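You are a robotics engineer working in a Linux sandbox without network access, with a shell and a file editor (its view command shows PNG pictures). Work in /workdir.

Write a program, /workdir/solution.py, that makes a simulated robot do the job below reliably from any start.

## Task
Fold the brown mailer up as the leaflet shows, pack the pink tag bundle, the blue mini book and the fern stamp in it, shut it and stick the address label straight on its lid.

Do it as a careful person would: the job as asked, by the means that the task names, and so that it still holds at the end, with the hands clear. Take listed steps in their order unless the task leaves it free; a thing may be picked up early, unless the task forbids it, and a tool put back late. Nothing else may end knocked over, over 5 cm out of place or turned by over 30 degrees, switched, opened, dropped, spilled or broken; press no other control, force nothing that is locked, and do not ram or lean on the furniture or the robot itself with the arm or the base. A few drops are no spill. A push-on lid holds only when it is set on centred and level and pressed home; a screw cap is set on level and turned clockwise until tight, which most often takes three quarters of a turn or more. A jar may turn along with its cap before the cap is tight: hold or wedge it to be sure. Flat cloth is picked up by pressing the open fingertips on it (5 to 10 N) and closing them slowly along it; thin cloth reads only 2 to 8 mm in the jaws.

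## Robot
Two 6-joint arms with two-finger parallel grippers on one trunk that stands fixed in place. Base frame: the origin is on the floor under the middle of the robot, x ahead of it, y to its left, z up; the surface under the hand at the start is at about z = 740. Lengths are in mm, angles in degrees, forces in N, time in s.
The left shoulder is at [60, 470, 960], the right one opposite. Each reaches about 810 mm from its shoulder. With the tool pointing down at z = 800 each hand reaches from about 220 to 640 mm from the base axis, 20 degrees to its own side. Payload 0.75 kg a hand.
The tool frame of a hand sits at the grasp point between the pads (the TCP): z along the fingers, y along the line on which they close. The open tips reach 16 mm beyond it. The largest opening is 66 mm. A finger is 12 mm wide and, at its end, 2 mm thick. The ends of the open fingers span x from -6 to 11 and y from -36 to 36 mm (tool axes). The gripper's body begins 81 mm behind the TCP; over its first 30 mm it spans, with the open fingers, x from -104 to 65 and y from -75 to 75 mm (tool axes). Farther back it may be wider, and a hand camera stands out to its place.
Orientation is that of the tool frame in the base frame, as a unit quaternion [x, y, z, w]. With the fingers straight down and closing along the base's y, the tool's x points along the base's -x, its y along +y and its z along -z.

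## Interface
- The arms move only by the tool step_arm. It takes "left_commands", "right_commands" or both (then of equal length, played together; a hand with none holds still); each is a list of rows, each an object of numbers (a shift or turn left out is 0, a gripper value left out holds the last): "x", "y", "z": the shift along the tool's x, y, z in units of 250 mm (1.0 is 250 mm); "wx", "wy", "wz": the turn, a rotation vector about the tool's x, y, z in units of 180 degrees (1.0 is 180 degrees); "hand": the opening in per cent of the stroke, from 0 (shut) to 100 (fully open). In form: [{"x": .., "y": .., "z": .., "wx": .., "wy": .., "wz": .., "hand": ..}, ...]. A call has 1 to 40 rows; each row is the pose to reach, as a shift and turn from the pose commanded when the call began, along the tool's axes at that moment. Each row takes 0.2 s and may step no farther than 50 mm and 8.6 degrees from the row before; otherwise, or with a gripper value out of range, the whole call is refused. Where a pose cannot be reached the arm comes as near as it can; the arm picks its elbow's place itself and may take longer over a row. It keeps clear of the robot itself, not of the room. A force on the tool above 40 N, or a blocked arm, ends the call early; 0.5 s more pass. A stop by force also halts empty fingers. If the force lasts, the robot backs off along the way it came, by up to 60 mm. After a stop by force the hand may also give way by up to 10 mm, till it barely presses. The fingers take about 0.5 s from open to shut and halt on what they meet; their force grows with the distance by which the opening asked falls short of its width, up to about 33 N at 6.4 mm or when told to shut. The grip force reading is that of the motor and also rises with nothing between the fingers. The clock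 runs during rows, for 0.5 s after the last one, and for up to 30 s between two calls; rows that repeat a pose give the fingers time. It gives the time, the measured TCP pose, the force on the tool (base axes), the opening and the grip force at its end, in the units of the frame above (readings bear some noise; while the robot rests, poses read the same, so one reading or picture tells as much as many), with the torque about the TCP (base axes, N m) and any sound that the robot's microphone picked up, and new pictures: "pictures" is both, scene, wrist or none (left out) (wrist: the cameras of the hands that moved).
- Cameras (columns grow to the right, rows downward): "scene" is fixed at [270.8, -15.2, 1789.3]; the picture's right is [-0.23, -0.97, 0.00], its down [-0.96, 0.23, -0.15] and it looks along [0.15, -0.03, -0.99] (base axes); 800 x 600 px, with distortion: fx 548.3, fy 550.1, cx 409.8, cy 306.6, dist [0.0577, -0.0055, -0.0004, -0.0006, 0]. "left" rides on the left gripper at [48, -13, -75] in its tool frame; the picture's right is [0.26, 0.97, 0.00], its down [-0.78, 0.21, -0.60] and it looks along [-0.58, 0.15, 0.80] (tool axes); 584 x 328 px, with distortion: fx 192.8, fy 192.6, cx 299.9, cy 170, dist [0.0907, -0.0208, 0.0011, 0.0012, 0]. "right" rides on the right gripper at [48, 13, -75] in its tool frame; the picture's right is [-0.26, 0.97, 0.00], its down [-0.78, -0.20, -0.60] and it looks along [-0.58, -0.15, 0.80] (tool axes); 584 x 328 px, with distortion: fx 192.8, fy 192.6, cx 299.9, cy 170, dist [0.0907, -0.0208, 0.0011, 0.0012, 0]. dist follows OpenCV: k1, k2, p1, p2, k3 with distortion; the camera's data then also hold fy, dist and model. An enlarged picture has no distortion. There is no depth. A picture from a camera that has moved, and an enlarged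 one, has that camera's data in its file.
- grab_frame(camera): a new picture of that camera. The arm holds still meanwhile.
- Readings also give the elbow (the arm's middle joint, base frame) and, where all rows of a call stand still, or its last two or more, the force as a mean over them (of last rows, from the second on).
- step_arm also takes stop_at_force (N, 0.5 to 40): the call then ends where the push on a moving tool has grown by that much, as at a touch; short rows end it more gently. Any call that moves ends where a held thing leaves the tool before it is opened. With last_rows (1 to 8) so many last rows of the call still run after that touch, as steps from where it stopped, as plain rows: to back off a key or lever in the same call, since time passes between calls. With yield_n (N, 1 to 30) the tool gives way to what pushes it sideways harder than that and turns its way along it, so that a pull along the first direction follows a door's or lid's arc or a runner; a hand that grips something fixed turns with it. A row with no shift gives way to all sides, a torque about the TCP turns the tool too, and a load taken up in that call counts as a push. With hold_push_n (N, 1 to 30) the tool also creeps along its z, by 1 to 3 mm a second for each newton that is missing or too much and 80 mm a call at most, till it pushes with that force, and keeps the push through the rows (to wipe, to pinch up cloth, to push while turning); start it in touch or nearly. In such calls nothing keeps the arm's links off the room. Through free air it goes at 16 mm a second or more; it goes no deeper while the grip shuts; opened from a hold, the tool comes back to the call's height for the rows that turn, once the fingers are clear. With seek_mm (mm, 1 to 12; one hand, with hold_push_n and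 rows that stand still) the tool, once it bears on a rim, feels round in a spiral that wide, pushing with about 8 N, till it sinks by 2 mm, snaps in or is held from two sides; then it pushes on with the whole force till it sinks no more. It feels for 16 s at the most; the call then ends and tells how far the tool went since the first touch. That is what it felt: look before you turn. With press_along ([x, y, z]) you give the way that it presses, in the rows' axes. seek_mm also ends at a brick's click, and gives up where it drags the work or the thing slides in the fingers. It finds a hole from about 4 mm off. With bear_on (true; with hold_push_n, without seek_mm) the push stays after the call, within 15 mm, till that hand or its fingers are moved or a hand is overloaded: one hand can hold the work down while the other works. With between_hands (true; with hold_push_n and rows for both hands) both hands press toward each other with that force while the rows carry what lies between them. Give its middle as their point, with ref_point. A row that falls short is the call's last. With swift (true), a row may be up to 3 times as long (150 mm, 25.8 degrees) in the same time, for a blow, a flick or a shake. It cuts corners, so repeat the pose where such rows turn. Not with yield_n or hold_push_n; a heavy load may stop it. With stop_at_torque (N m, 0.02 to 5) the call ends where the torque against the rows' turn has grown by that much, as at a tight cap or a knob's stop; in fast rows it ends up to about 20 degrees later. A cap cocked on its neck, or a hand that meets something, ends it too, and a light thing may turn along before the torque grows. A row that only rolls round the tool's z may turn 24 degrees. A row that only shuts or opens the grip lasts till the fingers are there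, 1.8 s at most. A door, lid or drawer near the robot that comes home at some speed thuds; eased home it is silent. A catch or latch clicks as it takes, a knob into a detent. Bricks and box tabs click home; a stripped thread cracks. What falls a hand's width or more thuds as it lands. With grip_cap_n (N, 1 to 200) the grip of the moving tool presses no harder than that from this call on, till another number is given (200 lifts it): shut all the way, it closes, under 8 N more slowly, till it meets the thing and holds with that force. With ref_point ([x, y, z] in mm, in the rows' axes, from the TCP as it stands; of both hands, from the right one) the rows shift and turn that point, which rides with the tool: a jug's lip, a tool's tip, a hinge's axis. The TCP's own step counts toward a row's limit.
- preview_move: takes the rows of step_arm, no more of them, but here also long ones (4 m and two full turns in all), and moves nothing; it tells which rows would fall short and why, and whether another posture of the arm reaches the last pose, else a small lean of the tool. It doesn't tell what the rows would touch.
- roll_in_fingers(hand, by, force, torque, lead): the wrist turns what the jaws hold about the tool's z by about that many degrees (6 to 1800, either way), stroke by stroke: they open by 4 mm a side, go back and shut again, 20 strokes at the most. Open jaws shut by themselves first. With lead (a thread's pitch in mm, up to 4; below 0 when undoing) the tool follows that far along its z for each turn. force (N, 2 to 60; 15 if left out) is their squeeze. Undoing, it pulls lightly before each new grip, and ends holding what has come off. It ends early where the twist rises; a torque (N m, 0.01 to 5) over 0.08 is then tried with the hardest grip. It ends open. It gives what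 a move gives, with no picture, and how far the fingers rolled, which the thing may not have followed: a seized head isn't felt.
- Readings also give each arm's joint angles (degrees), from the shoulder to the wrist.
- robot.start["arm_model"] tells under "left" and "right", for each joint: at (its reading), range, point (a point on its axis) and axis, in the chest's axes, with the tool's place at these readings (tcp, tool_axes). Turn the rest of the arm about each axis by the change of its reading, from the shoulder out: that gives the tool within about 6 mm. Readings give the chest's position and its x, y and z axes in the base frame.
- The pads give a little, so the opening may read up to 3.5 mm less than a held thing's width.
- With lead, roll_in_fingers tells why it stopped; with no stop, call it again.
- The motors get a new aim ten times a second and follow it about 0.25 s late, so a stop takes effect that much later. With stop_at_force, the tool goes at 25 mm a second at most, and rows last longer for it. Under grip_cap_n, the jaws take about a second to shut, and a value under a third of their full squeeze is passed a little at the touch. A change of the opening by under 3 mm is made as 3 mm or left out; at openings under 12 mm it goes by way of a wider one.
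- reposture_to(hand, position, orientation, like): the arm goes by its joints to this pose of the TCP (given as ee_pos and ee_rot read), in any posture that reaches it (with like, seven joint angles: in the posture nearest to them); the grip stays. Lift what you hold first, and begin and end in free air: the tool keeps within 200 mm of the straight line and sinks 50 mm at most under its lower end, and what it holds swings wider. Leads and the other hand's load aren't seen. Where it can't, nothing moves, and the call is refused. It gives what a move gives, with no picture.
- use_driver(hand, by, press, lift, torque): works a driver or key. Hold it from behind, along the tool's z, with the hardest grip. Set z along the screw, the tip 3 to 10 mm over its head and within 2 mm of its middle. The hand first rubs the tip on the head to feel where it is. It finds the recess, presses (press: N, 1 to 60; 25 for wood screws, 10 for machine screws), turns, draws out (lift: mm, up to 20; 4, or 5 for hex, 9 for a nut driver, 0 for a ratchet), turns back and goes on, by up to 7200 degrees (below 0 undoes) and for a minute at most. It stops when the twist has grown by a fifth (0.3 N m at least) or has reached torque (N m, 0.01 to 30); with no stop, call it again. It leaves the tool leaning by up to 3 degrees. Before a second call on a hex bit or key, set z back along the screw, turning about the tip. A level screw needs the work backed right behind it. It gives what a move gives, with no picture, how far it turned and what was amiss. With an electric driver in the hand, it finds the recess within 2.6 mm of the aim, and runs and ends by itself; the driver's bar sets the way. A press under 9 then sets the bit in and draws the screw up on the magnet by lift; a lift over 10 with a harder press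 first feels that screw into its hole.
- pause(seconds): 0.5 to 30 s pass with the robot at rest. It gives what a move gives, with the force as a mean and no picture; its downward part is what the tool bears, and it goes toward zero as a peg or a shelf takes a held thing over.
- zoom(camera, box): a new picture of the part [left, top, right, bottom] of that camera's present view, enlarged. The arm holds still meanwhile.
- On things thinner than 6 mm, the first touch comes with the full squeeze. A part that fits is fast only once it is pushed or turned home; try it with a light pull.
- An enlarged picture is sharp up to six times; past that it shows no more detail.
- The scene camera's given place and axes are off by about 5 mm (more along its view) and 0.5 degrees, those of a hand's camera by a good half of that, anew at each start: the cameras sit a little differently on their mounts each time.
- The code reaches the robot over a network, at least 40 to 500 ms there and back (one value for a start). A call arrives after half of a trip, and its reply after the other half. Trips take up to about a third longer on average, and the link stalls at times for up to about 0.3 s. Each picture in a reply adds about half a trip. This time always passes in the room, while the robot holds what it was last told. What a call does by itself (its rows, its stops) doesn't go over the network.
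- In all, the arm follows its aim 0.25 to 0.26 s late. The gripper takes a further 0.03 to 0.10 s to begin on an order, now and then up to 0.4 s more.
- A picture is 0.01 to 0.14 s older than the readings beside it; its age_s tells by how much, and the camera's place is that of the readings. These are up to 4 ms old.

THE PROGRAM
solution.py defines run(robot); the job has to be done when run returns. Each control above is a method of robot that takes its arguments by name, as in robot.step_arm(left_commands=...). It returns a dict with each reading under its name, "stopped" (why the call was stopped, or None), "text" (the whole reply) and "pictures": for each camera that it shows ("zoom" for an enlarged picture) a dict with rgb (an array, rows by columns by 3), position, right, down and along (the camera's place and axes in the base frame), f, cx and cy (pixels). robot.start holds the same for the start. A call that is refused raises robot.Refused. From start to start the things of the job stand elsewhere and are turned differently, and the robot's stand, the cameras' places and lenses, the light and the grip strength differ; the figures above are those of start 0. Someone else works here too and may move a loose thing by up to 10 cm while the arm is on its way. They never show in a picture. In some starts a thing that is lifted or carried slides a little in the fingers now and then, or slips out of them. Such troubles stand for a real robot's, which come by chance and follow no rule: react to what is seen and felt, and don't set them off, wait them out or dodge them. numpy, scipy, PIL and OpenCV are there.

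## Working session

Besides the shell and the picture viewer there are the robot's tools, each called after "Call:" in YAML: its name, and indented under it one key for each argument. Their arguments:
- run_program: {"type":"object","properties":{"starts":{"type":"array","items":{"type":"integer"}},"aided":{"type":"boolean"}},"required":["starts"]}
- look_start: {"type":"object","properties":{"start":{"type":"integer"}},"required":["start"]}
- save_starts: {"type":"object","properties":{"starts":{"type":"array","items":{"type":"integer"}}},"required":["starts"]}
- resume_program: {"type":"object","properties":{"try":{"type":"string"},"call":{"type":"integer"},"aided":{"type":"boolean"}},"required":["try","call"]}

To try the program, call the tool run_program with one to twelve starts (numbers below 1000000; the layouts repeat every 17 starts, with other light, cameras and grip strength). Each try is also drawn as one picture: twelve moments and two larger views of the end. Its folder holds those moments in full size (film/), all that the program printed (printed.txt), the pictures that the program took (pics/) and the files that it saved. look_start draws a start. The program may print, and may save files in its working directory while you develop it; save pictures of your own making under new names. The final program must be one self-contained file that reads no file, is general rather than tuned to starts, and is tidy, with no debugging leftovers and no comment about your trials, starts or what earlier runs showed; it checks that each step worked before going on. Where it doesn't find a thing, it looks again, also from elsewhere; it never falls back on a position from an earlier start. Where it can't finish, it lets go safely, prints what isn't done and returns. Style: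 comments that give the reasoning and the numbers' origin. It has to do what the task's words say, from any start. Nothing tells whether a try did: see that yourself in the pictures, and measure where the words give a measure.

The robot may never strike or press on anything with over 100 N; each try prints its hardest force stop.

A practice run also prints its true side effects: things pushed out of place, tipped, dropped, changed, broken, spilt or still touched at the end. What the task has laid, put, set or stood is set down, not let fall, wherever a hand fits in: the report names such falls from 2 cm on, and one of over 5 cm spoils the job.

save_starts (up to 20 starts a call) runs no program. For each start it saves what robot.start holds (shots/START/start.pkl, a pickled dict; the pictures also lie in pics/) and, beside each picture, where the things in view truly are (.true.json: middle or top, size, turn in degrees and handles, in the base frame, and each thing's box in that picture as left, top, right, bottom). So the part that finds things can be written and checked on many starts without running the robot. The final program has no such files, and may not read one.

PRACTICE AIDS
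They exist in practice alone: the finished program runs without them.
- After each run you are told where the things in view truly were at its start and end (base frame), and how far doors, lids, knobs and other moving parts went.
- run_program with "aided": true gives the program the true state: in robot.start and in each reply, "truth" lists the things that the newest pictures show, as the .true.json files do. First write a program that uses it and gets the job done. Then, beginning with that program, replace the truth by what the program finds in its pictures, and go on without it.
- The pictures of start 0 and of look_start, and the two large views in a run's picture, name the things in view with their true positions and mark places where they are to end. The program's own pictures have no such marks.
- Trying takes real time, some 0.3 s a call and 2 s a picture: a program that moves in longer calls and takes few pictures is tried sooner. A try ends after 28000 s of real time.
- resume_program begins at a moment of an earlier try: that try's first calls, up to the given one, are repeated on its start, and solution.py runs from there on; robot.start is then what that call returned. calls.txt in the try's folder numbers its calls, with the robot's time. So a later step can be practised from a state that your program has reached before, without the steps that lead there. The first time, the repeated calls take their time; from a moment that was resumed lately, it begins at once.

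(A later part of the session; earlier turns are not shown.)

```bash
cd /workdir; cat src/a_base.py src/b_model.py src/d_arm.py
```

```text
import re

import numpy as np
import cv2
from scipy.spatial.transform import Rotation as Rot

X, Y, Z = np.eye(3)
TABLE = 740.0           # height of the table top, from the task


def vec(*x):
    return np.array(x, float)


def unit(v):
    v = np.asarray(v, float)
    return v / np.linalg.norm(v)


def turn(rotvec):
    """Rotation matrix of a rotation vector in degrees."""
    return cv2.Rodrigues(np.radians(np.asarray(rotvec, float)))[0]


def turn_of(R):
    """Rotation vector of a matrix, in degrees."""
    return np.degrees(Rot.from_matrix(R).as_rotvec())


def axes(z, y):
    """Tool orientation with the fingers along z, closing as nearly as possible along y."""
    z = unit(z)
    y = unit(np.asarray(y, float) - z * np.dot(y, z))
    return np.column_stack([np.cross(y, z), y, z])


def cosd(a):
    return np.cos(np.radians(a))


def sind(a):
    return np.sin(np.radians(a))


def wrap(a, period=360.0):
    return (a + period / 2) % period - period / 2


def pointing(heading, tilt, roll=0.0):
    """Tool axes for fingers that point to this compass heading, tilt degrees below the level.

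    With no roll the jaws close on a level line and the camera hangs under the hand.
    """
    return turn(Z * heading) @ turn(Y * (tilt - 90)) @ np.diag([-1.0, 1, -1]) @ turn(Z * roll)


# ---------------------------------------------------------------- the mailer
# Mailer axes: u from the front wall to the back wall, v to the left, w up from the table;
# the origin is under the middle of the bottom. Measures are those of the flat blank, in mm.
CARD = 3.0


def mirrored(half):
    return half + [(u, -v) for u, v in reversed(half)]


def build_panels():
    """name: (parent, point on the crease, axis of folding, outline), parents first."""
    panels = {
        'bottom': (None, (0, 0), Z, mirrored([(-61.5, 93.3), (61.5, 93.3)])),
        'front': ('bottom', (-61.5, 0), Y, mirrored(
            [(-61.5, 90), (-134, 90), (-134, 11), (-127, 8), (-124, 2)])),
        'back': ('bottom', (61.5, 0), -Y, mirrored([(61.5, 90), (134.5, 90)])),
        'lid': ('back', (134.5, 0), -Y, mirrored([(134.5, 82), (255, 82)])),
        'flap': ('lid', (255, 0), -Y, mirrored(
            [(255, 77), (300, 77), (310, 74.3), (317.3, 67), (320, 57)])),
    }
    ear = [(65.3, 89.7), (65.5, 143), (69.5, 146.5), (116.6, 146.5), (130.1, 122.2), (133, 89.7)]
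    wing = [(137.3, 81.7), (139.5, 92), (143.7, 101.9), (156.4, 117.8), (171, 131.8),
            (187.9, 145.2), (224.9, 145.2), (246.4, 81.7)]
    for s, n in ((1, 'L'), (-1, 'R')):
        def side(points, su=1):
            return [(su * u, s * v) for u, v in points]
        panels['front ear ' + n] = ('front', (0, s * 89.7), s * X, side(ear, -1))
        panels['back ear ' + n] = ('back', (0, s * 89.7), s * X, side(ear))
        panels['wing ' + n] = ('lid', (0, s * 81.7), s * X, side(wing))
        panels['outer ' + n] = ('bottom', (0, s * 93.3), s * X, side(
            [(-62.7, 93.3), (-62.7, 166.5), (62.7, 166.5), (62.7, 93.3)]))
        panels['top ' + n] = ('outer ' + n, (0, s * 166.5), s * X, side(
            [(-59.3, 166.5), (-59.3, 173.1), (59.3, 173.1), (59.3, 166.5)]))
        panels['inner ' + n] = ('top ' + n, (0, s * 173.1), s * X, side(
            [(-59.3, 173.1), (-56.1, 243.4), (-44, 243.4), (-43, 246.4), (-23, 246.4), (-22, 243.4),
             (22, 243.4), (23, 246.4), (43, 246.4), (44, 243.4), (56.1, 243.4), (59.3, 173.1)]))
    return panels


PANELS = build_panels()
NAMES = list(PANELS)
SLOTS = [[(su * u, sv * v) for u, v in ((20, 84.4), (45.4, 84.4), (45.4, 89.2), (20, 89.2))]
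         for su in (1, -1) for sv in (1, -1)]


def flat_cell(u, v):
    """Row and column of a point of the blank in FLAT, whose cells are half a millimetre wide."""
    return (np.clip(np.rint(2 * (u + 150)), 0, 979).astype(int),
            np.clip(np.rint(2 * (v + 260)), 0, 1039).astype(int))


def build_flat():
    flat = np.full((980, 1040), -1, np.int16)
    shapes = [(i, p[3]) for i, p in enumerate(PANELS.values())] + [(-1, s) for s in SLOTS]
    for i, outline in shapes:
        row, col = flat_cell(*np.array(outline, float).T)
        cv2.fillPoly(flat, [np.column_stack([col, row]).astype(np.int32)], i)
    return flat


FLAT = build_flat()     # which panel each point of the blank belongs to


def build_rims(step=4.0):
    """Points along all cut edges and creases: panel, place, outward normal, whether cut."""
    rims = []
    shapes = [(i, p[3]) for i, p in enumerate(PANELS.values())] + [(0, s) for s in SLOTS]
    for i, outline in shapes:
        outline = np.array(outline, float)
        for a, b in zip(outline, np.roll(outline, -1, 0)):
            length = np.linalg.norm(b - a)
            count = int(length / step) if length > 7 else 0
            for k in range(count):
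                p = a + (b - a) * (k + 0.5) / count
                n = vec(a[1] - b[1], b[0] - a[0]) / length
                if FLAT[flat_cell(*(p - 1.2 * n))] != i:
                    n = -n
                beyond = FLAT[flat_cell(*(p + 1.2 * n))]
                if beyond != i:
                    rims.append((i, *p, *n, beyond < 0))
    rims = np.array(rims)
    zero = np.zeros(len(rims))
    return (rims[:, 0].astype(int), np.column_stack([rims[:, 1:3], zero + CARD / 2]),
            np.column_stack([rims[:, 3:5], zero]), rims[:, 5] > 0)


RIM_PANEL, RIM_POINT, RIM_NORMAL, RIM_CUT = build_rims()


class Mailer:
    """Where the mailer lies and how far each crease is folded, in degrees."""

    def __init__(self, x, y, yaw, folds=None):
        self.x, self.y, self.yaw = x, y, yaw
        self.folds = {name: 0.0 for name in NAMES}
        self.folds.update(folds or {})

    def copy(self, folds=None):
        return Mailer(self.x, self.y, self.yaw, {**self.folds, **(folds or {})})

    @property
    def R(self):
        return turn(Z * self.yaw)

    def at(self, u, v, w):
        return vec(self.x, self.y, TABLE) + self.R @ vec(u, v, w)

    def local(self, p):
        return (p - vec(self.x, self.y, TABLE)) @ self.R

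    def apart(self, other):
        """How far the farthest corner of the bottom, 112 mm from its middle, is from the other's."""
        return np.hypot(self.x - other.x, self.y - other.y) + 112 * np.radians(abs(self.yaw - other.yaw))

    def frames(self):
        """Per panel, the turn and shift that take its points from the flat blank to the room."""
        frames = {}
        for name, (parent, crease, axis, _) in PANELS.items():
            if parent is None:
                frames[name] = (self.R, vec(self.x, self.y, TABLE))
            else:
                R, t = frames[parent]
                Q, c = turn(axis * self.folds[name]), vec(*crease, CARD / 2)
                frames[name] = (R @ Q, t + R @ (c - Q @ c))
        return (np.array([f[0] for f in frames.values()]), np.array([f[1] for f in frames.values()]))

    def point(self, name, u, v, w=CARD / 2):
        """Where a point of the flat blank now is."""
        Rs, ts = self.frames()
        i = NAMES.index(name)
        return Rs[i] @ vec(u, v, w) + ts[i]

    def outline(self):
        """Points along all edges and creases."""
        Rs, ts = self.frames()
        return np.einsum('nij,nj->ni', Rs[RIM_PANEL], RIM_POINT) + ts[RIM_PANEL]

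    def hits(self, eye, targets):
        """First panel on each line from eye through a target, and how far along (1: the target)."""
        first, nearest = np.full(len(targets), -1), np.full(len(targets), np.inf)
        for i, (R, t) in enumerate(zip(*self.frames())):
            start, along = (eye - t) @ R, (targets - eye) @ R
            face = CARD if start[2] > CARD / 2 else 0.0
            s = (face - start[2]) / np.where(np.abs(along[:, 2]) < 1e-9, 1e-9, along[:, 2])
            p = start + s[:, None] * along
            hit = (FLAT[flat_cell(p[:, 0], p[:, 1])] == i) & (s > 0) & (s < nearest)
            first[hit], nearest[hit] = i, s[hit]
        return first, nearest


# ---------------------------------------------------------------- the other things
# Length, width and height, largest first: the order in which they stack.
ITEMS = {'pink tag bundle': (95, 50, 16), 'blue mini book': (76, 54, 16), 'fern stamp': (60, 40, 17)}
LABEL_SIZE, FEEDER_SIZE, FEEDER_TOP = (90, 60, 0), (112, 118, 75), TABLE + 75
LABEL_PLACE = -20       # the leaflet shows the label this far to the right of the lid's middle
HOME = (366, -20, 0)    # where both hands can work all round the built box


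class Thing:
    """A block: its middle, the heading of its long side, and its size."""

    def __init__(self, centre, yaw, size):
        self.centre, self.yaw, self.size = np.array(centre, float), yaw, np.array(size, float)

    def at(self, u, v, w=0):
        return self.centre + turn(Z * self.yaw) @ vec(u, v, w)

    def corners(self, margin=0):
        return np.array([self.at(*(self.size / 2 + margin) * (u, v, w))
                         for u in (1, -1) for v in (1, -1) for w in (1, -1)])

    def gap(self, points):
        """How near these points come to the thing, as seen from above."""
        beyond = np.abs((points - self.centre) @ turn(Z * self.yaw))[:, :2] - self.size[:2] / 2
        return np.where(beyond.max(1) > 0, np.hypot(*np.maximum(beyond, 0).T), beyond.max(1)).min()


# ---------------------------------------------------------------- arms
JOINTS = [0, 1, 3, 4, 5, 6]     # of the seven readings, the third is not a joint
TIP = vec(2, 0, 16)             # middle of the shut fingertips, in tool axes
JAW = 0.33                      # how far each fingertip is from that middle, for one per cent of opening
FREE = np.zeros(3)              # no push
STIFFNESS = vec(0.9, 4.6, 4.0, 0.3, 1.2, 0.2)       # of the joints, N m for each degree


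class Failed(Exception):
    """A step did not work."""


class Arm:
    """Kinematics of one arm. Joint angles are as the motors read them; poses are true ones."""

    def __init__(self, side, start):
        model = start['arm_model'][side]
        chest = vec(*start['chest position'])
        self.side, self.sign = side, 1 if side == 'left' else -1
        self.home = np.array(model['at'])[JOINTS]
        self.range = np.array(model['range'])[JOINTS]
        self.points = np.array(model['point'])[JOINTS] + chest
        self.axes = np.array([unit(a) for a in np.array(model['axis'])[JOINTS]])
        self.tool = (vec(*model['tcp']) + chest, Rot.from_matrix(np.array(model['tool_axes']).T).as_matrix())
        self.offsets = np.zeros(6)      # true joint angles less their readings
        self.mount = np.zeros(6)        # turn and shift of the camera on its mount
        self.q = self.home.copy()       # last reading
        self.aim = self.home.copy()     # where the joints are meant to be
        self.told = self.tool           # the pose last commanded
        self.way = np.zeros(6)          # which way each joint last turned
        self.trim = np.zeros(6)         # what the model of the lag misses
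        self.opening = 100.0
        self.push = FREE                # the force that the fingertips are to exert
        self.carrying = False

    def chain(self, q):
        """Joint axes, points on them and the tool pose for these angles."""
        R, t, joint_axes, points = np.eye(3), np.zeros(3), [], []
        for axis, point, angle in zip(self.axes, self.points, q - self.home):
            joint_axes.append(R @ axis)
            points.append(R @ point + t)
            Q = turn(axis * angle)
            t = t + R @ (point - Q @ point)
            R = R @ Q
        return np.array(joint_axes), np.array(points), R @ self.tool[0] + t, R @ self.tool[1]

    def pose(self, q=None):
        """True place of the fingertips' middle and the tool's axes."""
        _, _, p, R = self.chain((self.q if q is None else q) + self.offsets)
        return p + R @ TIP, R

    def miss(self):
        """From where the fingertips are meant to be to where they are."""
        return self.pose()[0] - self.pose(self.aim)[0]

    def solve(self, tip, R, q):
        """Joint angles near q for this pose, or None if it is out of reach."""
        q = q + self.offsets
        for _ in range(40):
            joint_axes, points, p, now = self.chain(q)
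            p = p + now @ TIP
            miss = np.r_[tip - p, 200 * np.radians(turn_of(R @ now.T))]
            if np.abs(miss).max() < 0.02:
                return q - self.offsets
            J = np.vstack([np.cross(joint_axes, p - points).T, 200 * joint_axes.T])
            step = np.degrees(np.linalg.solve(J.T @ J + 4 * np.eye(6), J.T @ miss))
            q = q + step * min(1, 20 / np.abs(step).max())
        return None

    def postures(self, tip, R):
        """All elbow-up joint angles within the joints' ranges that give this pose."""
        wrist = tip - 216 * R[:, 2] - self.points[1]
        heading = np.degrees(np.arctan2(wrist[1], wrist[0])) * self.axes[0][2]
        found = []
        for roll in (0, 90, 180, -90):
            q = self.solve(tip, R, vec(heading, 25, 90, roll, 50, 0))
            if q is not None:
                q = wrap(q)
                for c in (q, wrap(q * vec(1, 1, 1, 1, -1, 1) + vec(0, 0, 0, 180, 0, 180))):
                    c = self.solve(tip, R, c)
                    if c is not None and self.margin(c) > 0:
                        found.append(c)
                break
        return found

    def room(self, q, poses):
        """The least margin on the way from q through these poses; below zero if one is out of reach.

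        A wrist that is nearly straight counts as a small margin, since its joints spin there.
        """
        least = self.margin(q)
        for tip, R, *_ in poses:
            start, now = self.pose(q)
            for part in (0.25, 0.5, 0.75, 1):
                q = self.solve(start + (tip - start) * part, turn(turn_of(R @ now.T) * part) @ now, q)
                if q is None:
                    return -99
                least = min(least, self.margin(q), abs(q[4]) / 2)
        return least

    def posture_for(self, poses):
        """A rating, and the posture at the first pose that leaves the most room for the others."""
        return max(((min(self.room(q, poses[1:]), 15) - abs(q[3]) / 100 + (q[4] > 0), q)
                    for q in self.postures(*poses[0][:2])), key=lambda option: option[0], default=(-99, None))

    def choose(self, choices, poses):
        """The first of the choices whose poses leave some room, else the one that leaves the most."""
        return max(choices, key=lambda choice: min(self.posture_for(poses(choice))[0], 6))

    def margin(self, q):
        """Degrees left to the nearest end of a joint's range; the elbow locks straight near 11."""
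        return min((q - self.range[:, 0]).min(), (self.range[:, 1] - q).min(), q[2] - 20)

    def lag(self, q):
        """How far each joint sags under the arm's weight, and how far friction holds it back.

        The links weigh about 0.8, 0.9 and 0.85 kg; the joints give 0.15 degrees for each N m.
        """
        joint_axes, points, p, R = self.chain(q)
        torque = np.zeros(6)
        for kg, centre, joints in ((0.8, 0.45 * points[1] + 0.55 * points[2], 2),
                                   (0.9, (points[2] + points[4]) / 2, 3),
                                   (0.85, p + R @ vec(8, 0, -120), 6)):
            moments = np.cross(centre - points[:joints], -0.00981 * kg * Z)
            torque[:joints] += np.sum(moments * joint_axes[:joints], 1)
        return 0.15 * torque, vec(0.3, 0.24, 0.25, 0.25, 0.17, 0.35) + 0.07 * np.abs(torque)

    def order(self, q):
        """The pose to command so that the joints come to rest at q, exerting self.push."""
        change = q - self.aim
        # Below 0.04 degrees a joint is not worth dragging through its band of friction.
        self.way = np.where(np.abs(change) > 0.04, np.sign(change), self.way)
        self.aim = q
        sag, band = self.lag(q)
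        joint_axes, points, p, R = self.chain(q)
        strain = np.cross(joint_axes, p + R @ TIP - points) @ self.push / 1000 / STIFFNESS
        return self.chain(q - sag + self.way * band + strain + self.trim)[2:]

    def halted(self):
        """A stop makes the pose of that moment the commanded one, and the arm then sags from it."""
        sag, band = self.lag(self.q)
        self.told = self.chain(self.q - sag + np.clip(sag, -band, band))[2:]
        self.aim, self.way, self.push = self.q, np.sign(sag), FREE


class Robot:
    """Both arms, moved by waypoints (fingertip place, tool axes, opening in per cent, push)."""

    def __init__(self, link):
        self.link = link
        self.left, self.right = self.arms = [Arm(side, link.start) for side in ('left', 'right')]
        self.clicks = 0
        self.note(link.start)

    def note(self, reply):
        self.reply = reply
        self.clicks += sum(line.count('click') for line in reply['text'].split('\n') if line.startswith('heard'))
        for arm in self.arms:
            arm.q = np.array(reply[arm.side + '_joint angles'])[JOINTS]
            arm.width = reply[arm.side + '_gripper_width']
            arm.force = vec(*reply[arm.side + '_contact_force'])
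        return reply

    def wait(self, seconds):
        self.note(self.link.pause(seconds=seconds))

    def plan(self, paths, step, partly):
        """Joint angles and opening for each row, the hands passing their waypoints together."""
        state = {arm: (*arm.pose(arm.aim), arm.opening, arm.push) for arm in paths}
        rows = {arm: [] for arm in paths}
        q = {arm: arm.aim for arm in paths}
        for i in range(max(len(path) for path in paths.values())):
            goal = {}
            for arm, path in paths.items():
                given = list(path[i]) if i < len(path) else []
                goal[arm] = [old if new is None else new for old, new in zip(state[arm], given + [None] * 4)]
            turns = {arm: turn_of(goal[arm][1] @ state[arm][1].T) for arm in paths}
            # Room is left below a row's limits of 50 mm and 8.6 degrees for the lag's sake.
            count = max(int(np.ceil(max(np.linalg.norm(goal[arm][0] - state[arm][0]) / step,
                                        np.linalg.norm(goal[arm][3] - state[arm][3]) / 3,
                                        np.linalg.norm(turns[arm]) / 5, 1) - 1e-6)) for arm in paths)
            for arm in paths:
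                tip, R, _, push = state[arm]
                for part in np.arange(1, count + 1) / count:
                    q[arm] = arm.solve(tip + (goal[arm][0] - tip) * part, turn(turns[arm] * part) @ R, q[arm])
                    if q[arm] is None or arm.margin(q[arm]) < 0:
                        if partly:
                            return rows
                        raise Failed('the %s hand cannot reach %s' % (arm.side, np.round(goal[arm][0])))
                    rows[arm].append((q[arm], goal[arm][2], push + (goal[arm][3] - push) * part))
            state = goal
        return rows

    def move(self, paths, step=25, partly=False, **options):
        """Play the waypoints of one hand or both, at most step mm a row; partly: as far as one hand can reach."""
        rows = self.plan(paths, step, partly)
        first, count = 0, len(next(iter(rows.values())))
        while first < count:
            commands = {}
            for arm in rows:
                p0, R0 = arm.told
                commands[arm.side + '_commands'] = lines = []
                for q, arm.opening, arm.push in rows[arm][first:first + 40]:
                    arm.told = p, R = arm.order(q)
                    numbers = np.r_[R0.T @ (p - p0) / 250, turn_of(R0.T @ R) / 180, arm.opening]
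                    lines.append(dict(zip(('x', 'y', 'z', 'wx', 'wy', 'wz', 'hand'), map(float, numbers))))
            stopped = self.note(self.link.step_arm(**commands, **options))['stopped']
            if not stopped:
                first += 40
                continue
            for arm in rows:
                arm.halted()
            # Card that brushes both fingers counts as held; losing it is no reason to stop.
            row = re.search(r'row (\d+).*left the tool', stopped)
            if not row or any(arm.carrying for arm in rows):
                raise Failed(stopped)
            first += max(int(row.group(1)) - 1, 0)

    def swing(self, arm, tip, R, later=()):
        """Go by the joints, through free air, into a posture that leaves room for the later poses."""
        rating, q = arm.posture_for([(tip, R), *later])
        if rating < -2:
            raise Failed('the %s hand cannot reach its work' % arm.side)
        self.repose(arm, q)

    def repose(self, arm, q, splits=3):
        """Go to these joint angles; where the robot finds no way, go by way of their half."""
        start = arm.q
        arm.aim, arm.trim, arm.push = start, np.zeros(6), FREE
        p, R = arm.order(q)
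        try:
            self.note(self.link.reposture_to(hand=arm.side, position=p.tolist(), like=np.insert(q, 2, 0).tolist(),
                                             orientation=Rot.from_matrix(R).as_quat().tolist()))
            arm.told = p, R
        except self.link.Refused as refusal:
            arm.aim = start
            if not splits:
                raise Failed(str(refusal))
            self.repose(arm, (start + q) / 2, splits - 1)
            self.repose(arm, q, splits - 1)

    def settle(self, *arms, within=1.0):
        """Trim the command until the fingertips are where they are meant to be; gives what is left.

        A hand that does not come nearer is touching something, and its trim is taken back.
        """
        before = {arm: (np.inf, arm.trim) for arm in arms}
        for _ in range(3):
            paths = {}
            for arm, (last, trim) in list(before.items()):
                off = np.linalg.norm(arm.miss())
                if off > 0.8 * last and off > 3:
                    arm.trim, paths[arm] = trim, [()]
                    del before[arm]
                elif off > within:
                    before[arm], paths[arm] = (off, arm.trim), [arm.pose(arm.aim)]
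                    # A joint that was dragged to the end of its band shows what the model misses.
                    lag = np.where((arm.aim - arm.q) * arm.way > 0, arm.aim - arm.q, 0)
                    arm.trim, arm.aim = arm.trim + lag * min(1, 6 / off), arm.q
            if not paths:
                break
            self.move(paths)
        return max(np.linalg.norm(arm.miss()) for arm in arms)
```

```bash
cd /workdir; cat src/h_bench.py src/i_fold.py
```

```text
# ---------------------------------------------------------------- moves that all steps share
def lower_jaw(point, R):
    """Where the middle of the open fingertips is when the lower one of them is at this point."""
    return point + R[:, 1] * np.sign(R[2, 1]) * 100 * JAW


def resistance(angle, length):
    """Moment in N mm with which a crease of this length resists its first folding."""
    return (0.45 * angle + 7) * length / 120


def overbend(rest):
    """How far to bend a crease, for some seconds, so that it springs back to this angle."""
    return rest / 0.64 + 8.3


class Bench(Robot):
    """The robot together with what it knows of the things before it.

    Places are given in mailer axes as for the left hand, and are mirrored for the right one.
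    """

    def __init__(self, link):
        super().__init__(link)
        self.cameras = {arm: Shot(link.start['pictures'][arm.side if arm else 'scene'], arm)
                        for arm in (None, *self.arms)}
        self.mailer, self.scene_error, self.things = None, np.zeros(6), {}
        self.locked, self.packed, self.stuck = set(), [], False
        self.bent = {name: 151 for name in NAMES}      # how far each crease was last overbent
        # A hand is 'away', 'watching', 'working', or holds the mailer in the way that is named here.
        self.duty = {arm: 'away' for arm in self.arms}

    def other(self, arm):
        return self.right if arm is self.left else self.left

    def at(self, arm, u, v, w):
        return self.mailer.at(u, arm.sign * v, w)

    def along(self, arm, u, v, w):
        return self.mailer.R @ vec(u, arm.sign * v, w)

    def aim(self, arm, heading, tilt, roll=0):
        return self.mailer.R @ pointing(arm.sign * heading, tilt, arm.sign * roll)

    def panel(self, name, folds):
        """Turn and shift of a panel if these creases were folded so."""
        Rs, ts = self.mailer.copy(folds).frames()
        return Rs[NAMES.index(name)], ts[NAMES.index(name)]

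    def aside(self, arm):
        """Free air beside the mailer, where the hand may swing round without sweeping over anything."""
        return vec(320, arm.sign * max(270, 290 + arm.sign * self.mailer.y), TABLE + 235)

    def enter(self, arm, poses, opening):
        """Make ready beside the mailer for work that passes through these poses."""
        self.release(arm)
        self.swing(arm, self.aside(arm), poses[0][1], poses)
        arm.opening, self.duty[arm] = opening, 'working'

    def leave(self, arm, *via):
        self.move({arm: [(arm.pose()[0], None, None, FREE), *[(p,) for p in via], (self.aside(arm),)]}, partly=True)
        self.duty[arm] = 'away'

    def grip(self, arm, force):
        """Shut the jaws; under a cap on their force this takes about a second."""
        self.move({arm: [(None, None, 0)] + [()] * 4}, grip_cap_n=force)

    def ungrip(self, arm, opening):
        """Open the jaws, in a call of its own so that they are clear before the hand moves."""
        self.move({arm: [(None, None, opening, FREE), (), ()]}, grip_cap_n=200)

    def release(self, *arms):
        """Take these hands off the mailer if they are holding it."""
        for arm in arms:
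            if self.duty[arm] in ('away', 'watching', 'working'):
                continue
            if self.duty[arm] in ('front wall', 'side wall'):
                self.move({arm: [(arm.pose()[0], None, None, FREE), ()]})
                self.ungrip(arm, 45)
            out = self.along(arm, 0, 30, 55) if self.duty[arm] == 'wall top' else 100 * Z
            self.leave(arm, arm.pose()[0] + out)

    def let_go(self):
        """After a mishap: open the working hands, draw them back along their fingers, and clear the table."""
        for arm in sorted(self.arms, key=lambda arm: self.duty[arm] != 'working'):
            if self.duty[arm] == 'working':
                arm.carrying = False
                tip, R = arm.pose()
                self.move({arm: [(tip, R, None, FREE)]})
                self.ungrip(arm, min(100, arm.width / (2 * JAW) + 30))
                back = tip - 60 * R[:, 2] * (tip[2] < TABLE + 200)
                self.leave(arm, back, back + max(0, TABLE + 150 - back[2]) * Z)
            self.release(arm)

    def until(self, done, step, tries=4):
        """Repeat a step, which begins from whatever the cameras last showed, until its work is done."""
        trouble = 'no progress'
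        for _ in range(tries):
            if done():
                return
            try:
                step()
            except Failed as failure:
                trouble = failure
                print('%s; letting go and looking again' % failure)
                self.let_go()
                if self.mailer:
                    self.look(self.mailer.folds)
        if not done():
            raise Failed(trouble)

    # ------------------------------------------------------------ looking
    def watch(self, arm):
        """Turn the hand's camera toward the mailer, with the fingers out of the way below it."""
        if self.duty[arm] == 'away':
            self.swing(arm, self.aside(arm), pointing(-78 * arm.sign, 16, 180))
            self.move({arm: [(None, None, 100)]})
            self.duty[arm] = 'watching'

    def shots(self, points):
        """Enlarged pictures of these points, from the scene camera and from the hands that are free."""
        for arm in self.arms:
            self.watch(arm)
        return [close_up(self, arm, points) for arm in (None, *self.arms) if not arm or self.duty[arm] == 'watching']

    def look(self, expected=None):
        """Measure the mailer anew. The creases that are named have moved, probably to these angles."""
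        self.mailer = track(self, self.mailer.copy(expected), list(expected or ()))

    def moved(self):
        """Look, and give up the step if the mailer is no longer where the hands took it to be."""
        before = self.mailer
        self.look()
        if self.mailer.apart(before) > 20:
            raise Failed('the mailer has moved')

    # ------------------------------------------------------------ holding
    def press(self, spots, force):
        """Set the shut fingertips of one hand or both down on the card: {arm: (point, tool axes)}."""
        # A leaning fingertip touches with its corner, 6 mm from its middle.
        low = {arm: point + 6 * abs(R[2, 0]) * Z for arm, (point, R) in spots.items()}
        for arm, (point, R) in spots.items():
            self.enter(arm, [(point + 100 * Z, R), (point, R)], 0)
        self.move({arm: [(p + 100 * Z,), (p + 8 * Z,)] for arm, p in low.items()})
        self.settle(*spots)
        self.move({arm: [(p - Z,), (None, None, None, -force * Z)] for arm, p in low.items()}, step=4)

    def spot(self, arm, place, attitude=None, goal=None):
        """A point on the flat card and the tool's axes; by default the hand leans toward its shoulder."""
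        point = self.at(arm, *place, CARD)
        if attitude:
            return point, self.aim(arm, *attitude)
        end = (goal or self.mailer).at(place[0], arm.sign * place[1], CARD)
        reach = point - arm.points[1]
        choices = [pointing(np.degrees(np.arctan2(reach[1], reach[0])), tilt) for tilt in (62, 70, 78, 86, 54)]
        return point, arm.choose(choices, lambda R: [(p, R) for p in (point + 100 * Z, point, end, end + 100 * Z)])

    def hold(self, arm, place, attitude=None, force=14):
        """Pin the card to the mat with one fingertip."""
        if self.duty[arm] != (place, force):
            self.press({arm: self.spot(arm, place, attitude)}, force)
            self.duty[arm] = (place, force)
            self.moved()

    def carry(self, arm, goal):
        """Slide the box, one of whose walls is between the jaws, to the goal."""
        tip, R = arm.pose()
        self.move({arm: [(tip, R, 0, -2 * Z), (), ()]}, grip_cap_n=25)
        self.move({arm: [(goal.at(*self.mailer.local(tip)), goal.R @ self.mailer.R.T @ R), (), ()]}, step=8)
        self.mailer = goal.copy(self.mailer.folds)

    def clamp(self, arm, goal=None):
        """Pinch the front wall and bear down on it, which keeps the box from sliding and from turning."""
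        if self.duty[arm] == 'front wall' and not goal:
            return
        tip, R = self.at(arm, -61.5, 36, 54), self.aim(arm, -90, 55, 180)
        self.enter(arm, [(tip + 70 * Z, R), (tip, R)], 50)
        self.move({arm: [(tip + 70 * Z,), (tip,)]})
        self.settle(arm)
        self.grip(arm, 25)
        if not 0.8 < arm.width < 7:
            raise Failed('the front wall is not between the jaws')
        if goal:
            self.carry(arm, goal)
        self.move({arm: [(None, None, None, -10 * Z), ()]})
        self.duty[arm] = 'front wall'
        self.moved()

    def steady(self, arm):
        """Bear down on the top of a side wall, the one place that the closing lid leaves free."""
        if self.duty[arm] == 'wall top':
            return
        tip, R = self.at(arm, -22, 91, 77), self.aim(arm, -90, 58, 180)
        self.enter(arm, [(tip, R)], 60)
        self.move({arm: [(self.at(arm, -22, 125, 130),), (tip + 8 * Z,)]})
        self.settle(arm)
        self.move({arm: [(tip,), (None, None, None, -10 * Z), ()]}, step=4)
        self.duty[arm] = 'wall top'
        self.moved()

    # ------------------------------------------------------------ placing
    def best_place(self, x, y, yaw, panels, low=(), high=(), dxs=(-10, 0, 10)):
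        """A place near (x, y) where these panels lie clear of the other things.

        The hands need the rectangles low (u from, to, v from, to) free of all things, and high
        free of the feeder. Nudging a thing that is to be packed matters less than nudging the feeder.
        """
        def filled(rectangles):
            return [(u, v, 0) for u0, u1, v0, v1 in rectangles
                    for u in np.linspace(u0, u1, 6) for v in np.linspace(v0, v1, 9)]
        card = list(RIM_POINT[np.isin(RIM_PANEL, [NAMES.index(name) for name in panels])])
        card += [point * (0.5, 0.85, 1) for point in card[::3]]
        points = {False: np.array(card + filled(low)), True: np.array(card + filled(low) + filled(high))}

        def cost(place):
            total = abs(place.y - y) + 2 * abs(place.x - x)
            for name, thing in self.things.items():
                tall = name not in ITEMS
                gap = thing.gap(points[tall] @ place.R.T + place.at(0, 0, 0))
                total += (40 if tall else 10) * max(0, 18 - gap)
            return total
        return min((Mailer(x + dx, y + dy, yaw) for dx in dxs for dy in range(-120, 121, 4)), key=cost)

    def slide(self, goal, within):
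        """Slide the blank to the goal under two fingertips, which grip card better than card grips the mat."""
        def once():
            start = self.mailer
            # The back ears are far from the robot's platform; once they are up, the side strips serve.
            spot = ((98, 116), None) if start.folds['back'] < 10 else ((30, 152), (-90, 60))
            self.press({arm: self.spot(arm, *spot, goal) for arm in self.arms}, 4)
            paths, ends = {}, {}
            for arm in self.arms:
                place = (*start.local(arm.pose()[0])[:2], arm.pose(arm.aim)[0][2] - TABLE)
                way = [Mailer(start.x + t * (goal.x - start.x), start.y + t * (goal.y - start.y),
                              start.yaw + t * (goal.yaw - start.yaw)).at(*place) for t in (0.02, 0.25, 0.5, 0.75, 1)]
                paths[arm] = [(p, None, None, 2.5 * unit(way[-1] - way[0]) - 4 * Z) for p in way] + [()]
                ends[arm] = way[-1]
            self.move(paths, step=6)
            for _ in range(3):
                short = {arm: (ends[arm] - arm.pose()[0]) * vec(1, 1, 0) for arm in self.arms}
                if max(map(np.linalg.norm, short.values())) < 3:
                    break
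                self.move({arm: [(arm.pose(arm.aim)[0] + short[arm],), ()] for arm in self.arms}, step=4)
            self.mailer = goal.copy(start.folds)
            self.move({arm: [(arm.pose()[0], None, None, FREE), (arm.pose()[0] + 100 * Z,), (self.aside(arm),)]
                       for arm in self.arms})
            self.duty = {arm: 'away' for arm in self.arms}
            self.look()
        self.until(lambda: self.mailer.apart(goal) < within, once, 5)


# ---------------------------------------------------------------- folding the box
# Where a fingertip pins the mailer down, how the hand stands (heading, tilt, roll), and the force.
STRIP_HOLD = ((-30, 205), (-90, 72, -90), 12)
EAR_HOLD = ((-10, 118), (-90, 86, 180), 10)
BOTTOM_HOLD = ((-25, 50), (-90, 86, 180), 12)


def named(part, arm):
    return part + (' L' if arm.sign > 0 else ' R')


def height(b, arm, name, edge):
    """How high a point on the edge of a panel is above the table."""
    return b.mailer.point(name, edge[0], arm.sign * edge[1])[2] - TABLE


def hook(b, arm, name, edge, inward, width, attitude, top, hold):
    """Lift the edge of a panel that lies flat, so that a finger can get under it afterwards.

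    No finger is thin enough to slip under the card. So one stands on the mat against the edge,
    the other hand shoves the blank at it with 4.5 N, and friction lets it take the edge along
    on an arc about the crease. The panel keeps about a third of that bend.
    """
    other, push = b.other(arm), 4.5
    b.hold(other, *hold, force=7)
    held = other.pose(other.aim)[0]
    R, d = b.aim(arm, *attitude), b.along(arm, *inward, 0)
    foot = b.at(arm, *edge, 0) - 5 * d
    b.enter(arm, [(lower_jaw(foot, R), R)], 100)
    b.move({arm: [(lower_jaw(foot + 90 * Z, R),), (lower_jaw(foot + 8 * Z, R),)]})
    b.settle(arm)
    b.move({arm: [(lower_jaw(foot, R), None, None, -5 * Z), ()]}, step=3)

    def pushing(force):
        return None, None, None, force
    b.move({other: [pushing(-3 * d - 7 * Z), (held - 6 * d,), pushing(-(2 + push) * d - 9 * Z), (),
                    pushing(-push * d - 14 * Z), ()],
            arm: [(), (), pushing(push * d - 5 * Z)]}, step=1.5)
    unload = [pushing(push * d + f * Z) for f in (-3, -2, -2, -2, -1, -1, 0, 1)]
    spokes = [Z * sind(a) - d * cosd(a) for a in range(3, top + 1, 3)]
    crease = foot + width * d + 0.5 * Z
    b.move({arm: unload + [(lower_jaw(crease + (width - 0.8) * s, R), None, None, -push * s) for s in spokes] + [()],
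            other: [()] * len(unload) + [pushing(push * (s @ d) * d - 14 * Z) for s in spokes]})
    out = foot - 10 * d
    b.move({arm: [(arm.pose()[0], None, None, FREE), (lower_jaw(out + (width * sind(top) + 5) * Z, R),),
                  (lower_jaw(out + 100 * Z, R),)],
            other: [(other.pose()[0], None, None, -10 * Z)]}, step=12)
    b.leave(arm)
    b.release(other)
    b.look({name: 0.55 * (top - 12)})


def raise_front(b):
    """Push the front wall up and over, far enough for it to spring back upright."""
    # Both hands reach farthest near the robot's middle line.
    arm, other, v = b.left, b.right, np.clip(10 - b.mailer.y, 28, 70)
< truncated lines 310-348 >
... 159       # with the give of lid and wing this bends the wall to about 145 degrees

    def over(wall):
        """The lid is held back a little so that it passes above the front wall."""
        part = (wall - 76) / (top - 76)
        return grip(wall, -7 - 23 * part, -6 - 4 * part)
    b.hold(other, (-15, 45), (-90, 66))
    folds = b.mailer.folds
    if folds['back'] < 15:
        R = b.aim(arm, -90, 42, -90)
        under = [(lower_jaw(b.at(arm, 200, v, w), R), R) for v, w in ((160, 70), (155, 8), (150, 3.5), (120, 3.5))]
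        b.enter(arm, [*under, grip(0, 0, 40), over(76), over(top), over(104)], 100)
        b.move({arm: under[:2]})
        b.settle(arm)
        b.move({arm: under[2:]}, step=5)
        b.move({arm: [grip(0, 0, 38, 100), grip(8, 4, 36, 100), grip(16, 8, 30, 100)]}, step=8)
        b.move({arm: [grip(16, 8, 30, opening) for opening in (80, 60, 40, 25, 12, 0, 0, 0, 0)]})
        rise = [grip(a, 12 - a / 4, 39.6 - 0.6 * a) for a in range(20, 77, 8)]
    else:
        tip, R, _ = grip(folds['back'], folds['lid'], folds[name])
        b.enter(arm, [(tip, R), over(76), over(top), over(104)], 60)
        b.move({arm: [(tip - 70 * R[:, 2],), (tip,)]})
        b.grip(arm, 200)
        rise = [over(a) for a in np.linspace(min(folds['back'] + 5, 76), 76, 6)]
    if not 0.8 < arm.width < 7:
        raise Failed('the wing is not between the jaws')
    b.move({arm: rise}, step=12)
    # The wall is about to sweep over the bottom, so the other hand moves out to the strip.
    b.release(other)
    b.press({other: b.spot(other, *STRIP_HOLD[:2])}, 7)
    b.duty[other] = 'strip'

    def bend(angles):
        return [(*over(a), resistance(a, 180) / 73 * b.along(arm, -sind(a), 0, cosd(a)) - Z) for a in angles]
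    b.move({arm: bend(np.linspace(83, top, 12)), other: [(None, None, None, b.along(arm, 1.5, 0, -7))]}, step=12,
           grip_cap_n=14)
    b.settle(arm)
    b.wait(12)
    b.move({arm: [(*over(a), FREE) for a in np.linspace(top - 10, 104, 5)]}, step=12)
    b.ungrip(arm, 100)
    tip, R, _ = over(104)
    b.leave(arm, tip - 45 * R[:, 2], tip - 45 * R[:, 2] + 90 * Z)
    b.release(other)
    b.look({'back': 86, 'lid': -6, name: 0})


def bend_back(b):
    """Press the back wall over with the fingertips: through the lid it cannot be bent far enough to stay."""
    start = b.mailer.folds['back'] - 3
    top = b.bent['back'] = b.bent['back'] + 3

    def against(arm, a, off=3, out=0):
        """The fingers come round the ear from behind, and stand up as the wall goes down."""
        heading, tilt, r = [np.interp(a, (85, 110, 150), values) for values in
                            ((-135, -133, -125), (22, 34, 60), (58, 56, 54))]
        point = b.mailer.copy({'back': a}).point('back', 61.5 + r, arm.sign * 72, -off)
        return point + b.along(arm, 0, out, out / 2), b.aim(arm, heading, tilt)

    def poses(arm):
        return [against(arm, start, 26, 105), against(arm, start, 26)] + [against(arm, a) for a in (start, 110, top)]
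    arm = max(b.arms, key=lambda arm: arm.posture_for(poses(arm))[0])
    b.hold(b.other(arm), *STRIP_HOLD)
    b.enter(arm, poses(arm), 0)
    b.move({arm: poses(arm)[:3]})
    b.move({arm: [(*against(arm, a), None, resistance(a, 180) / 56 * b.along(arm, -sind(a), 0, cosd(a)) * (a > 95))
                  for a in np.linspace(start, top, 12)]}, step=6)
    b.settle(arm)
    b.wait(12)
    b.move({arm: [(*against(arm, a), None, FREE) for a in np.linspace(top - 8, 82, 9)]
            + [against(arm, 82, 26), against(arm, 82, 26, 105)]}, step=8)
    b.leave(arm)
    b.release(b.other(arm))
    b.look({'back': 91, 'lid': -3, 'back ear L': -15, 'back ear R': -15})


def fold_back_ear(b, arm):
    """Push a back ear round with the fingertips; the wing above it leaves no room for a grip."""
    name = named('back ear', arm)
    b.hold(b.other(arm), *EAR_HOLD)
    start = b.mailer.folds[name]
    top = b.bent[name] = min(162, b.bent[name] + (89 - start) / 0.64 if start > 70 else overbend(89) + 6)

    def behind(a, off=4, back=0):
        """Steep at first, to keep the camera above the feeder; then flat and low, under the wing.

        The push makes the wall lean back by some degrees.
        """
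        heading, tilt, w, lean = [np.interp(a, (0, 30, 60, 90, 120, 155), values) for values in (
            (-105, -95, -85, -84, -82, -77), (52, 43, 38, 36, 32, 31), (32, 32, 30, 27, 23, 22), (0, 0, 2, 4, 5, 5))]
        R, wall = b.aim(arm, heading, tilt), min(b.mailer.folds['back'], 90 - lean)
        return b.mailer.copy({name: a, 'back': wall}).point(name, 61.5 + w, arm.sign * 137.7, -off) - back * R[:, 2], R
    b.enter(arm, [behind(a) for a in (start, 60, top, 80)], 0)
    b.move({arm: [(behind(start, 16, 40)[0] + 70 * Z * (start < 40),), behind(start, 16, 18), behind(start, 16)]})
    b.settle(arm)
    b.move({arm: [(*behind(a), None, resistance(a, 68) / 48 * unit(behind(a + 1)[0] - behind(a)[0]))
                  for a in np.linspace(start, top, 12)]}, step=8)
    b.settle(arm)
    b.wait(12)
    b.move({arm: [(*behind(a), None, FREE) for a in np.linspace(top - 8, 80, 6)] + [behind(80, 8, 80)]}, step=12)
    b.leave(arm)
    b.look({name: 89, 'back': 84})


def fold_front_ear(b, arm):
    """Take a front ear between the jaws, which keeps its wall from leaning, and overbend it."""
    name = named('front ear', arm)
    b.hold(b.other(arm), *EAR_HOLD)
    start, leaning = b.mailer.folds[name] + 8, b.mailer.folds['front']

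    def grip(a, opening=0):
        R, t = b.panel(name, {name: a, 'front': np.interp(a, (start, start + 40), (leaning, 87))})
        z, x = vec(sind(80), -arm.sign * cosd(80), 0), vec(cosd(80), arm.sign * sind(80), 0)
        return R @ vec(-103.5, arm.sign * 132.7, CARD / 2) + t, R @ axes(z, np.cross(z, x)), opening
    tip, R, _ = grip(start)
    top = b.bent[name] = min(160, b.bent[name] + (97 - start) / 0.64 if start > 78 else overbend(89) + 3)
    # At the end of the arc the wrist may run out of roll; the jaws then stay a little behind the ear.
    turned = arm.choose(top - np.arange(0, 16, 3), lambda top: [grip(a) for a in (start, 100, top)])
    b.enter(arm, [grip(a) for a in (start, 100, turned, 90)], 55)
    b.move({arm: [(tip - 60 * R[:, 2] + 60 * Z,), (tip - 60 * R[:, 2],), (tip,)]})
    b.settle(arm)
    b.move({arm: [grip(start, opening) for opening in (50, 30, 15, 0, 0, 0)]})
    if not 0.8 < arm.width < 7:
        raise Failed('the ear is not between the jaws')
    b.move({arm: [(grip(a)[0], grip(min(a, turned))[1]) for a in np.linspace(start, top, 14)[1:]]}, step=12)
    b.settle(arm)
    b.wait(12)
    b.move({arm: [grip(a) for a in np.linspace(top - 16, 90, 6)]}, step=12)
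    b.ungrip(arm, 40)
    tip, R, _ = grip(90)
    b.leave(arm, tip - 60 * R[:, 2], tip - 60 * R[:, 2] + 60 * Z)
    b.look({name: 89, 'front': 87})


def leaning_wall(b):
    """Below 85 degrees a wall lifts its ears into the side walls' way; beyond 90.5 it is in their way itself."""
    return next((wall for wall in ('back', 'front') if abs(b.mailer.folds[wall] - 88) > 1.8), None)


def stand(b, arm, wall):
    """Set a wall to 88 degrees with the jaws loosely astride it: within some degrees a crease stays as it is put."""
    start, opening = b.mailer.folds[wall], 40
    name, point, z = {'back': (named('wing', arm), (200, 98), (-sind(25), -cosd(25))),
                      'front': ('front', (-125, 45), (sind(60), -cosd(60)))}[wall]

    def astride(a, lead=0, back=0):
        R, t = b.panel(name, {wall: a})
        fingers = vec(z[0], arm.sign * z[1], 0)
        tool = R @ axes(fingers, Z)
        return (R @ (vec(point[0], arm.sign * point[1], CARD / 2 + lead) - back * fingers) + t,
                tool @ turn(180 * Z) if tool[2, 0] > 0 else tool)
    b.enter(arm, [astride(start, back=80), astride(start), astride(88)], opening)
    b.move({arm: [astride(start, back=80), astride(start)]}, step=15)
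    b.move({arm: [astride(88, np.sign(88 - start) * (JAW * opening - CARD / 2))]}, step=2)
    b.settle(arm)
    b.move({arm: [astride(88), astride(88, back=80)]}, step=10)
    b.leave(arm)
    b.look({wall: 88, 'lid': b.mailer.folds['lid']})


def curl_strip(b, arm):
    """Get a finger under a side strip, grip its end and crease the outer wall by standing it up."""
    outer, top, inner = (named(part, arm) for part in ('outer', 'top', 'inner'))

    def grip(a, bend, opening=0):
        R, t = b.panel(inner, {outer: a, top: 8, inner: bend})
        return (R @ vec(-33, arm.sign * 211.1, JAW * opening or CARD / 2) + t,
                R @ pointing(-90 * arm.sign, 0, -90 * arm.sign), opening)
    R = b.aim(arm, -90, 55, -90)
    under = [(lower_jaw(b.at(arm, -33, v, w), R), R) for v, w in ((258, 70), (252, 9), (248, 4), (228, 5), (212, 18))]
    b.enter(arm, [*under, grip(45, 26), grip(91, 5), grip(55, 15)], 100)
    b.move({arm: under[:2]})
    b.settle(arm)
    b.move({arm: under[2:] + [grip(2, 45, 100)]}, step=8)
    b.move({arm: [grip(2, 45, opening) for opening in (80, 60, 40, 25, 12, 0, 0, 0, 0)]})
    if not 0.8 < arm.width < 7:
        raise Failed('the side strip is not between the jaws')
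    b.move({arm: [grip(a, 47 - 0.46 * a) for a in np.linspace(15, 91, 6)]}, step=10)
    b.wait(6)
    b.move({arm: [grip(75, 10), grip(55, 15)]}, step=12)
    b.ungrip(arm, 50)
    tip, R, _ = grip(55, 15)
    b.leave(arm, tip - 55 * R[:, 2], b.at(arm, -33, 250, 130))
    b.look({outer: 50, top: 5, inner: 20})


def astride(b, arm, v, w, tilt, opening, finger=1, skew=0):
    """A pose with the jaws across a side wall and the outer (1) or inner (-1) fingertip at v, w."""
    R = b.aim(arm, skew - 90, tilt, 90)
    inward = R[:, 1] * np.sign(R[:, 1] @ b.along(arm, 0, -1, 0))
    return b.at(arm, -10, v, w) + finger * JAW * opening * inward, R, opening


def roll_strip(b, arm):
    """Roll the strip over the ears and squeeze the double wall until its tabs click into the bottom."""
    outer, top, inner = (named(part, arm) for part in ('outer', 'top', 'inner'))
    # The inner finger pushes a straight strip up, rides over it and draws its end down; the outer one then
    # backs the wall. A strip that has been rolled before hangs over the ears, and the outer finger alone stands it up.
    straight = [(*pose, -1) for pose in ((200, 170, 85, 60), (200, 70, 82, 60), (165, 70, 80, 60), (125, 88, 76, 80),
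                                         (100, 98, 72, 100), (82, 100, 68, 100), (65, 98, 65, 100), (42, 88, 62, 100))]
    rolled = [(*pose, 100, 1) for pose in ((185, 130, 74), (180, 60, 70), (148, 51, 62), (124, 55, 62), (110, 58, 63),
                                           (96, 55, 64))]
    backed = [(96, 45, 64, 100, 1), (96, 30, 72, 92, 1)]
    way = (rolled if b.mailer.folds[top] + b.mailer.folds[inner] > 55 else straight) + backed
    square = astride(b, arm, 90, 20, 89, 0)

    def skewed(way):
        return arm.choose([[astride(b, arm, *pose, skew) for pose in way] for skew in range(0, 30, 4)],
                          lambda path: path + [square])
    path = skewed(way)
    b.enter(arm, path + [square], path[0][2])
    b.move({arm: path[:2]})
    b.move({arm: path[2:]}, step=8)
    b.release(b.other(arm))
    b.look({outer: 88, top: 60, inner: 70})
    heard = b.clicks
    for attempt in range(5):
        b.move({arm: [astride(b, arm, 96, 29, 82, 67), astride(b, arm, 96, 22, 89, 50)]}, step=6)
        b.settle(arm)
        b.move({arm: [astride(b, arm, 90, 20, 84 if attempt else 89, 0)] + [()] * 5}, step=6, grip_cap_n=30)
        # Three layers of card read under 10.2 mm: the tabs are then over their slots, and the fingers rub them in.
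        for depth, force in ((0, 8), (2, 14), (4, 20)):
            if b.clicks < heard + 2 and arm.width < 10.2 and arm.pose()[0][2] > TABLE + 16:
                b.move({arm: [(*astride(b, arm, 90, 20 - depth, 89, 0), -force * Z), (), ()]}, step=3, grip_cap_n=10)
        if b.clicks > heard:
            b.mailer.folds.update({outer: 90, top: 82, inner: 98})
            b.duty[arm] = 'side wall'
            b.locked.add(arm)
            return b.look()
        # Where the tabs have stalled on the bottom, each fresh squeeze sets the creases a little further.
        shut = arm.width < 10.2
        b.move({arm: [(None, None, None, FREE), astride(b, arm, 96, 30, 80, 80), (), ()]})
        b.look({top: 60, inner: 80})
        if shut and attempt:
            break
    # The strip's spring would lift the box along with the fingers, so the box is held while they leave.
    path = skewed(rolled + backed)[::-1]
    b.move({arm: path[:2]}, step=8)
    b.hold(b.other(arm), *BOTTOM_HOLD)
    b.move({arm: path[2:]}, step=8, partly=True)
    b.leave(arm)
    b.look({outer: 51, top: 40, inner: 50})


def build_side(b, arm):
    """Take the next step with a side strip."""
    inner, edge = named('inner', arm), (-10, 243.4)
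    if height(b, arm, inner, edge) < 12:
        return hook(b, arm, inner, edge, (0, -1), 74, (-90, 68, -90), 63, ((-12, 50), BOTTOM_HOLD[1]))
    if b.mailer.folds[named('outer', arm)] < 25:
        b.hold(b.other(arm), *BOTTOM_HOLD)
        return curl_strip(b, arm)
    for _ in range(4):
        if leaning_wall(b):
            stand(b, b.other(arm), leaning_wall(b))
    b.hold(b.other(arm), *BOTTOM_HOLD)
    roll_strip(b, arm)


def fold_box(b):
    """The leaflet's first four steps: front and back wall, ears, outer walls, inner walls."""
    def fold(name):
        return b.mailer.folds[name]

    def nearer():
        return b.left if b.mailer.y > -40 else b.right
    # At x = 405 the hand that lifts the front wall's edge just clears the robot's platform.
    b.slide(b.best_place(410, -10, 0, NAMES, dxs=(0, 10)), 7)
    b.until(lambda: fold('front') > 84.5 or b.bent['front'] > 162, lambda: raise_front(b), 9)
    # At x = 325 the lid is within reach, and a hand at the side walls still clears the platform.
    flat = [name for name in NAMES if not name.startswith('front')]
    b.slide(b.best_place(322, -10, 1, flat), 9)
    b.until(lambda: fold('back') > 70, lambda: raise_back(b, nearer()), 9)
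    b.until(lambda: fold('back') > 89 or b.bent['back'] > 159, lambda: bend_back(b))
    b.slide(b.best_place(322, -5, 1, ('inner L', 'inner R'), high=[(60, 170, -262, -200)]), 14)
    for arm in b.arms:
        for name, step in ((named('back ear', arm), fold_back_ear), (named('front ear', arm), fold_front_ear)):
            b.until(lambda: fold(name) > (75 if b.bent[name] > 159 else 85.5), lambda: step(b, arm), 5)
    b.slide(b.best_place(322, b.mailer.y, 0, ('inner L', 'inner R'), low=[(-55, 10, 246, 285)]), 14)
    b.until(lambda: b.left in b.locked, lambda: build_side(b, b.left), 10)
    b.carry(b.left, b.best_place(330, 25, 0, ('bottom', 'outer R', 'inner R'), high=[(-60, 15, -350, -246)]))
    b.release(b.left)
    b.look()
    b.until(lambda: b.right in b.locked, lambda: build_side(b, b.right), 10)
    b.carry(b.right, Mailer(*HOME))
    b.release(b.right)
    b.look()
```

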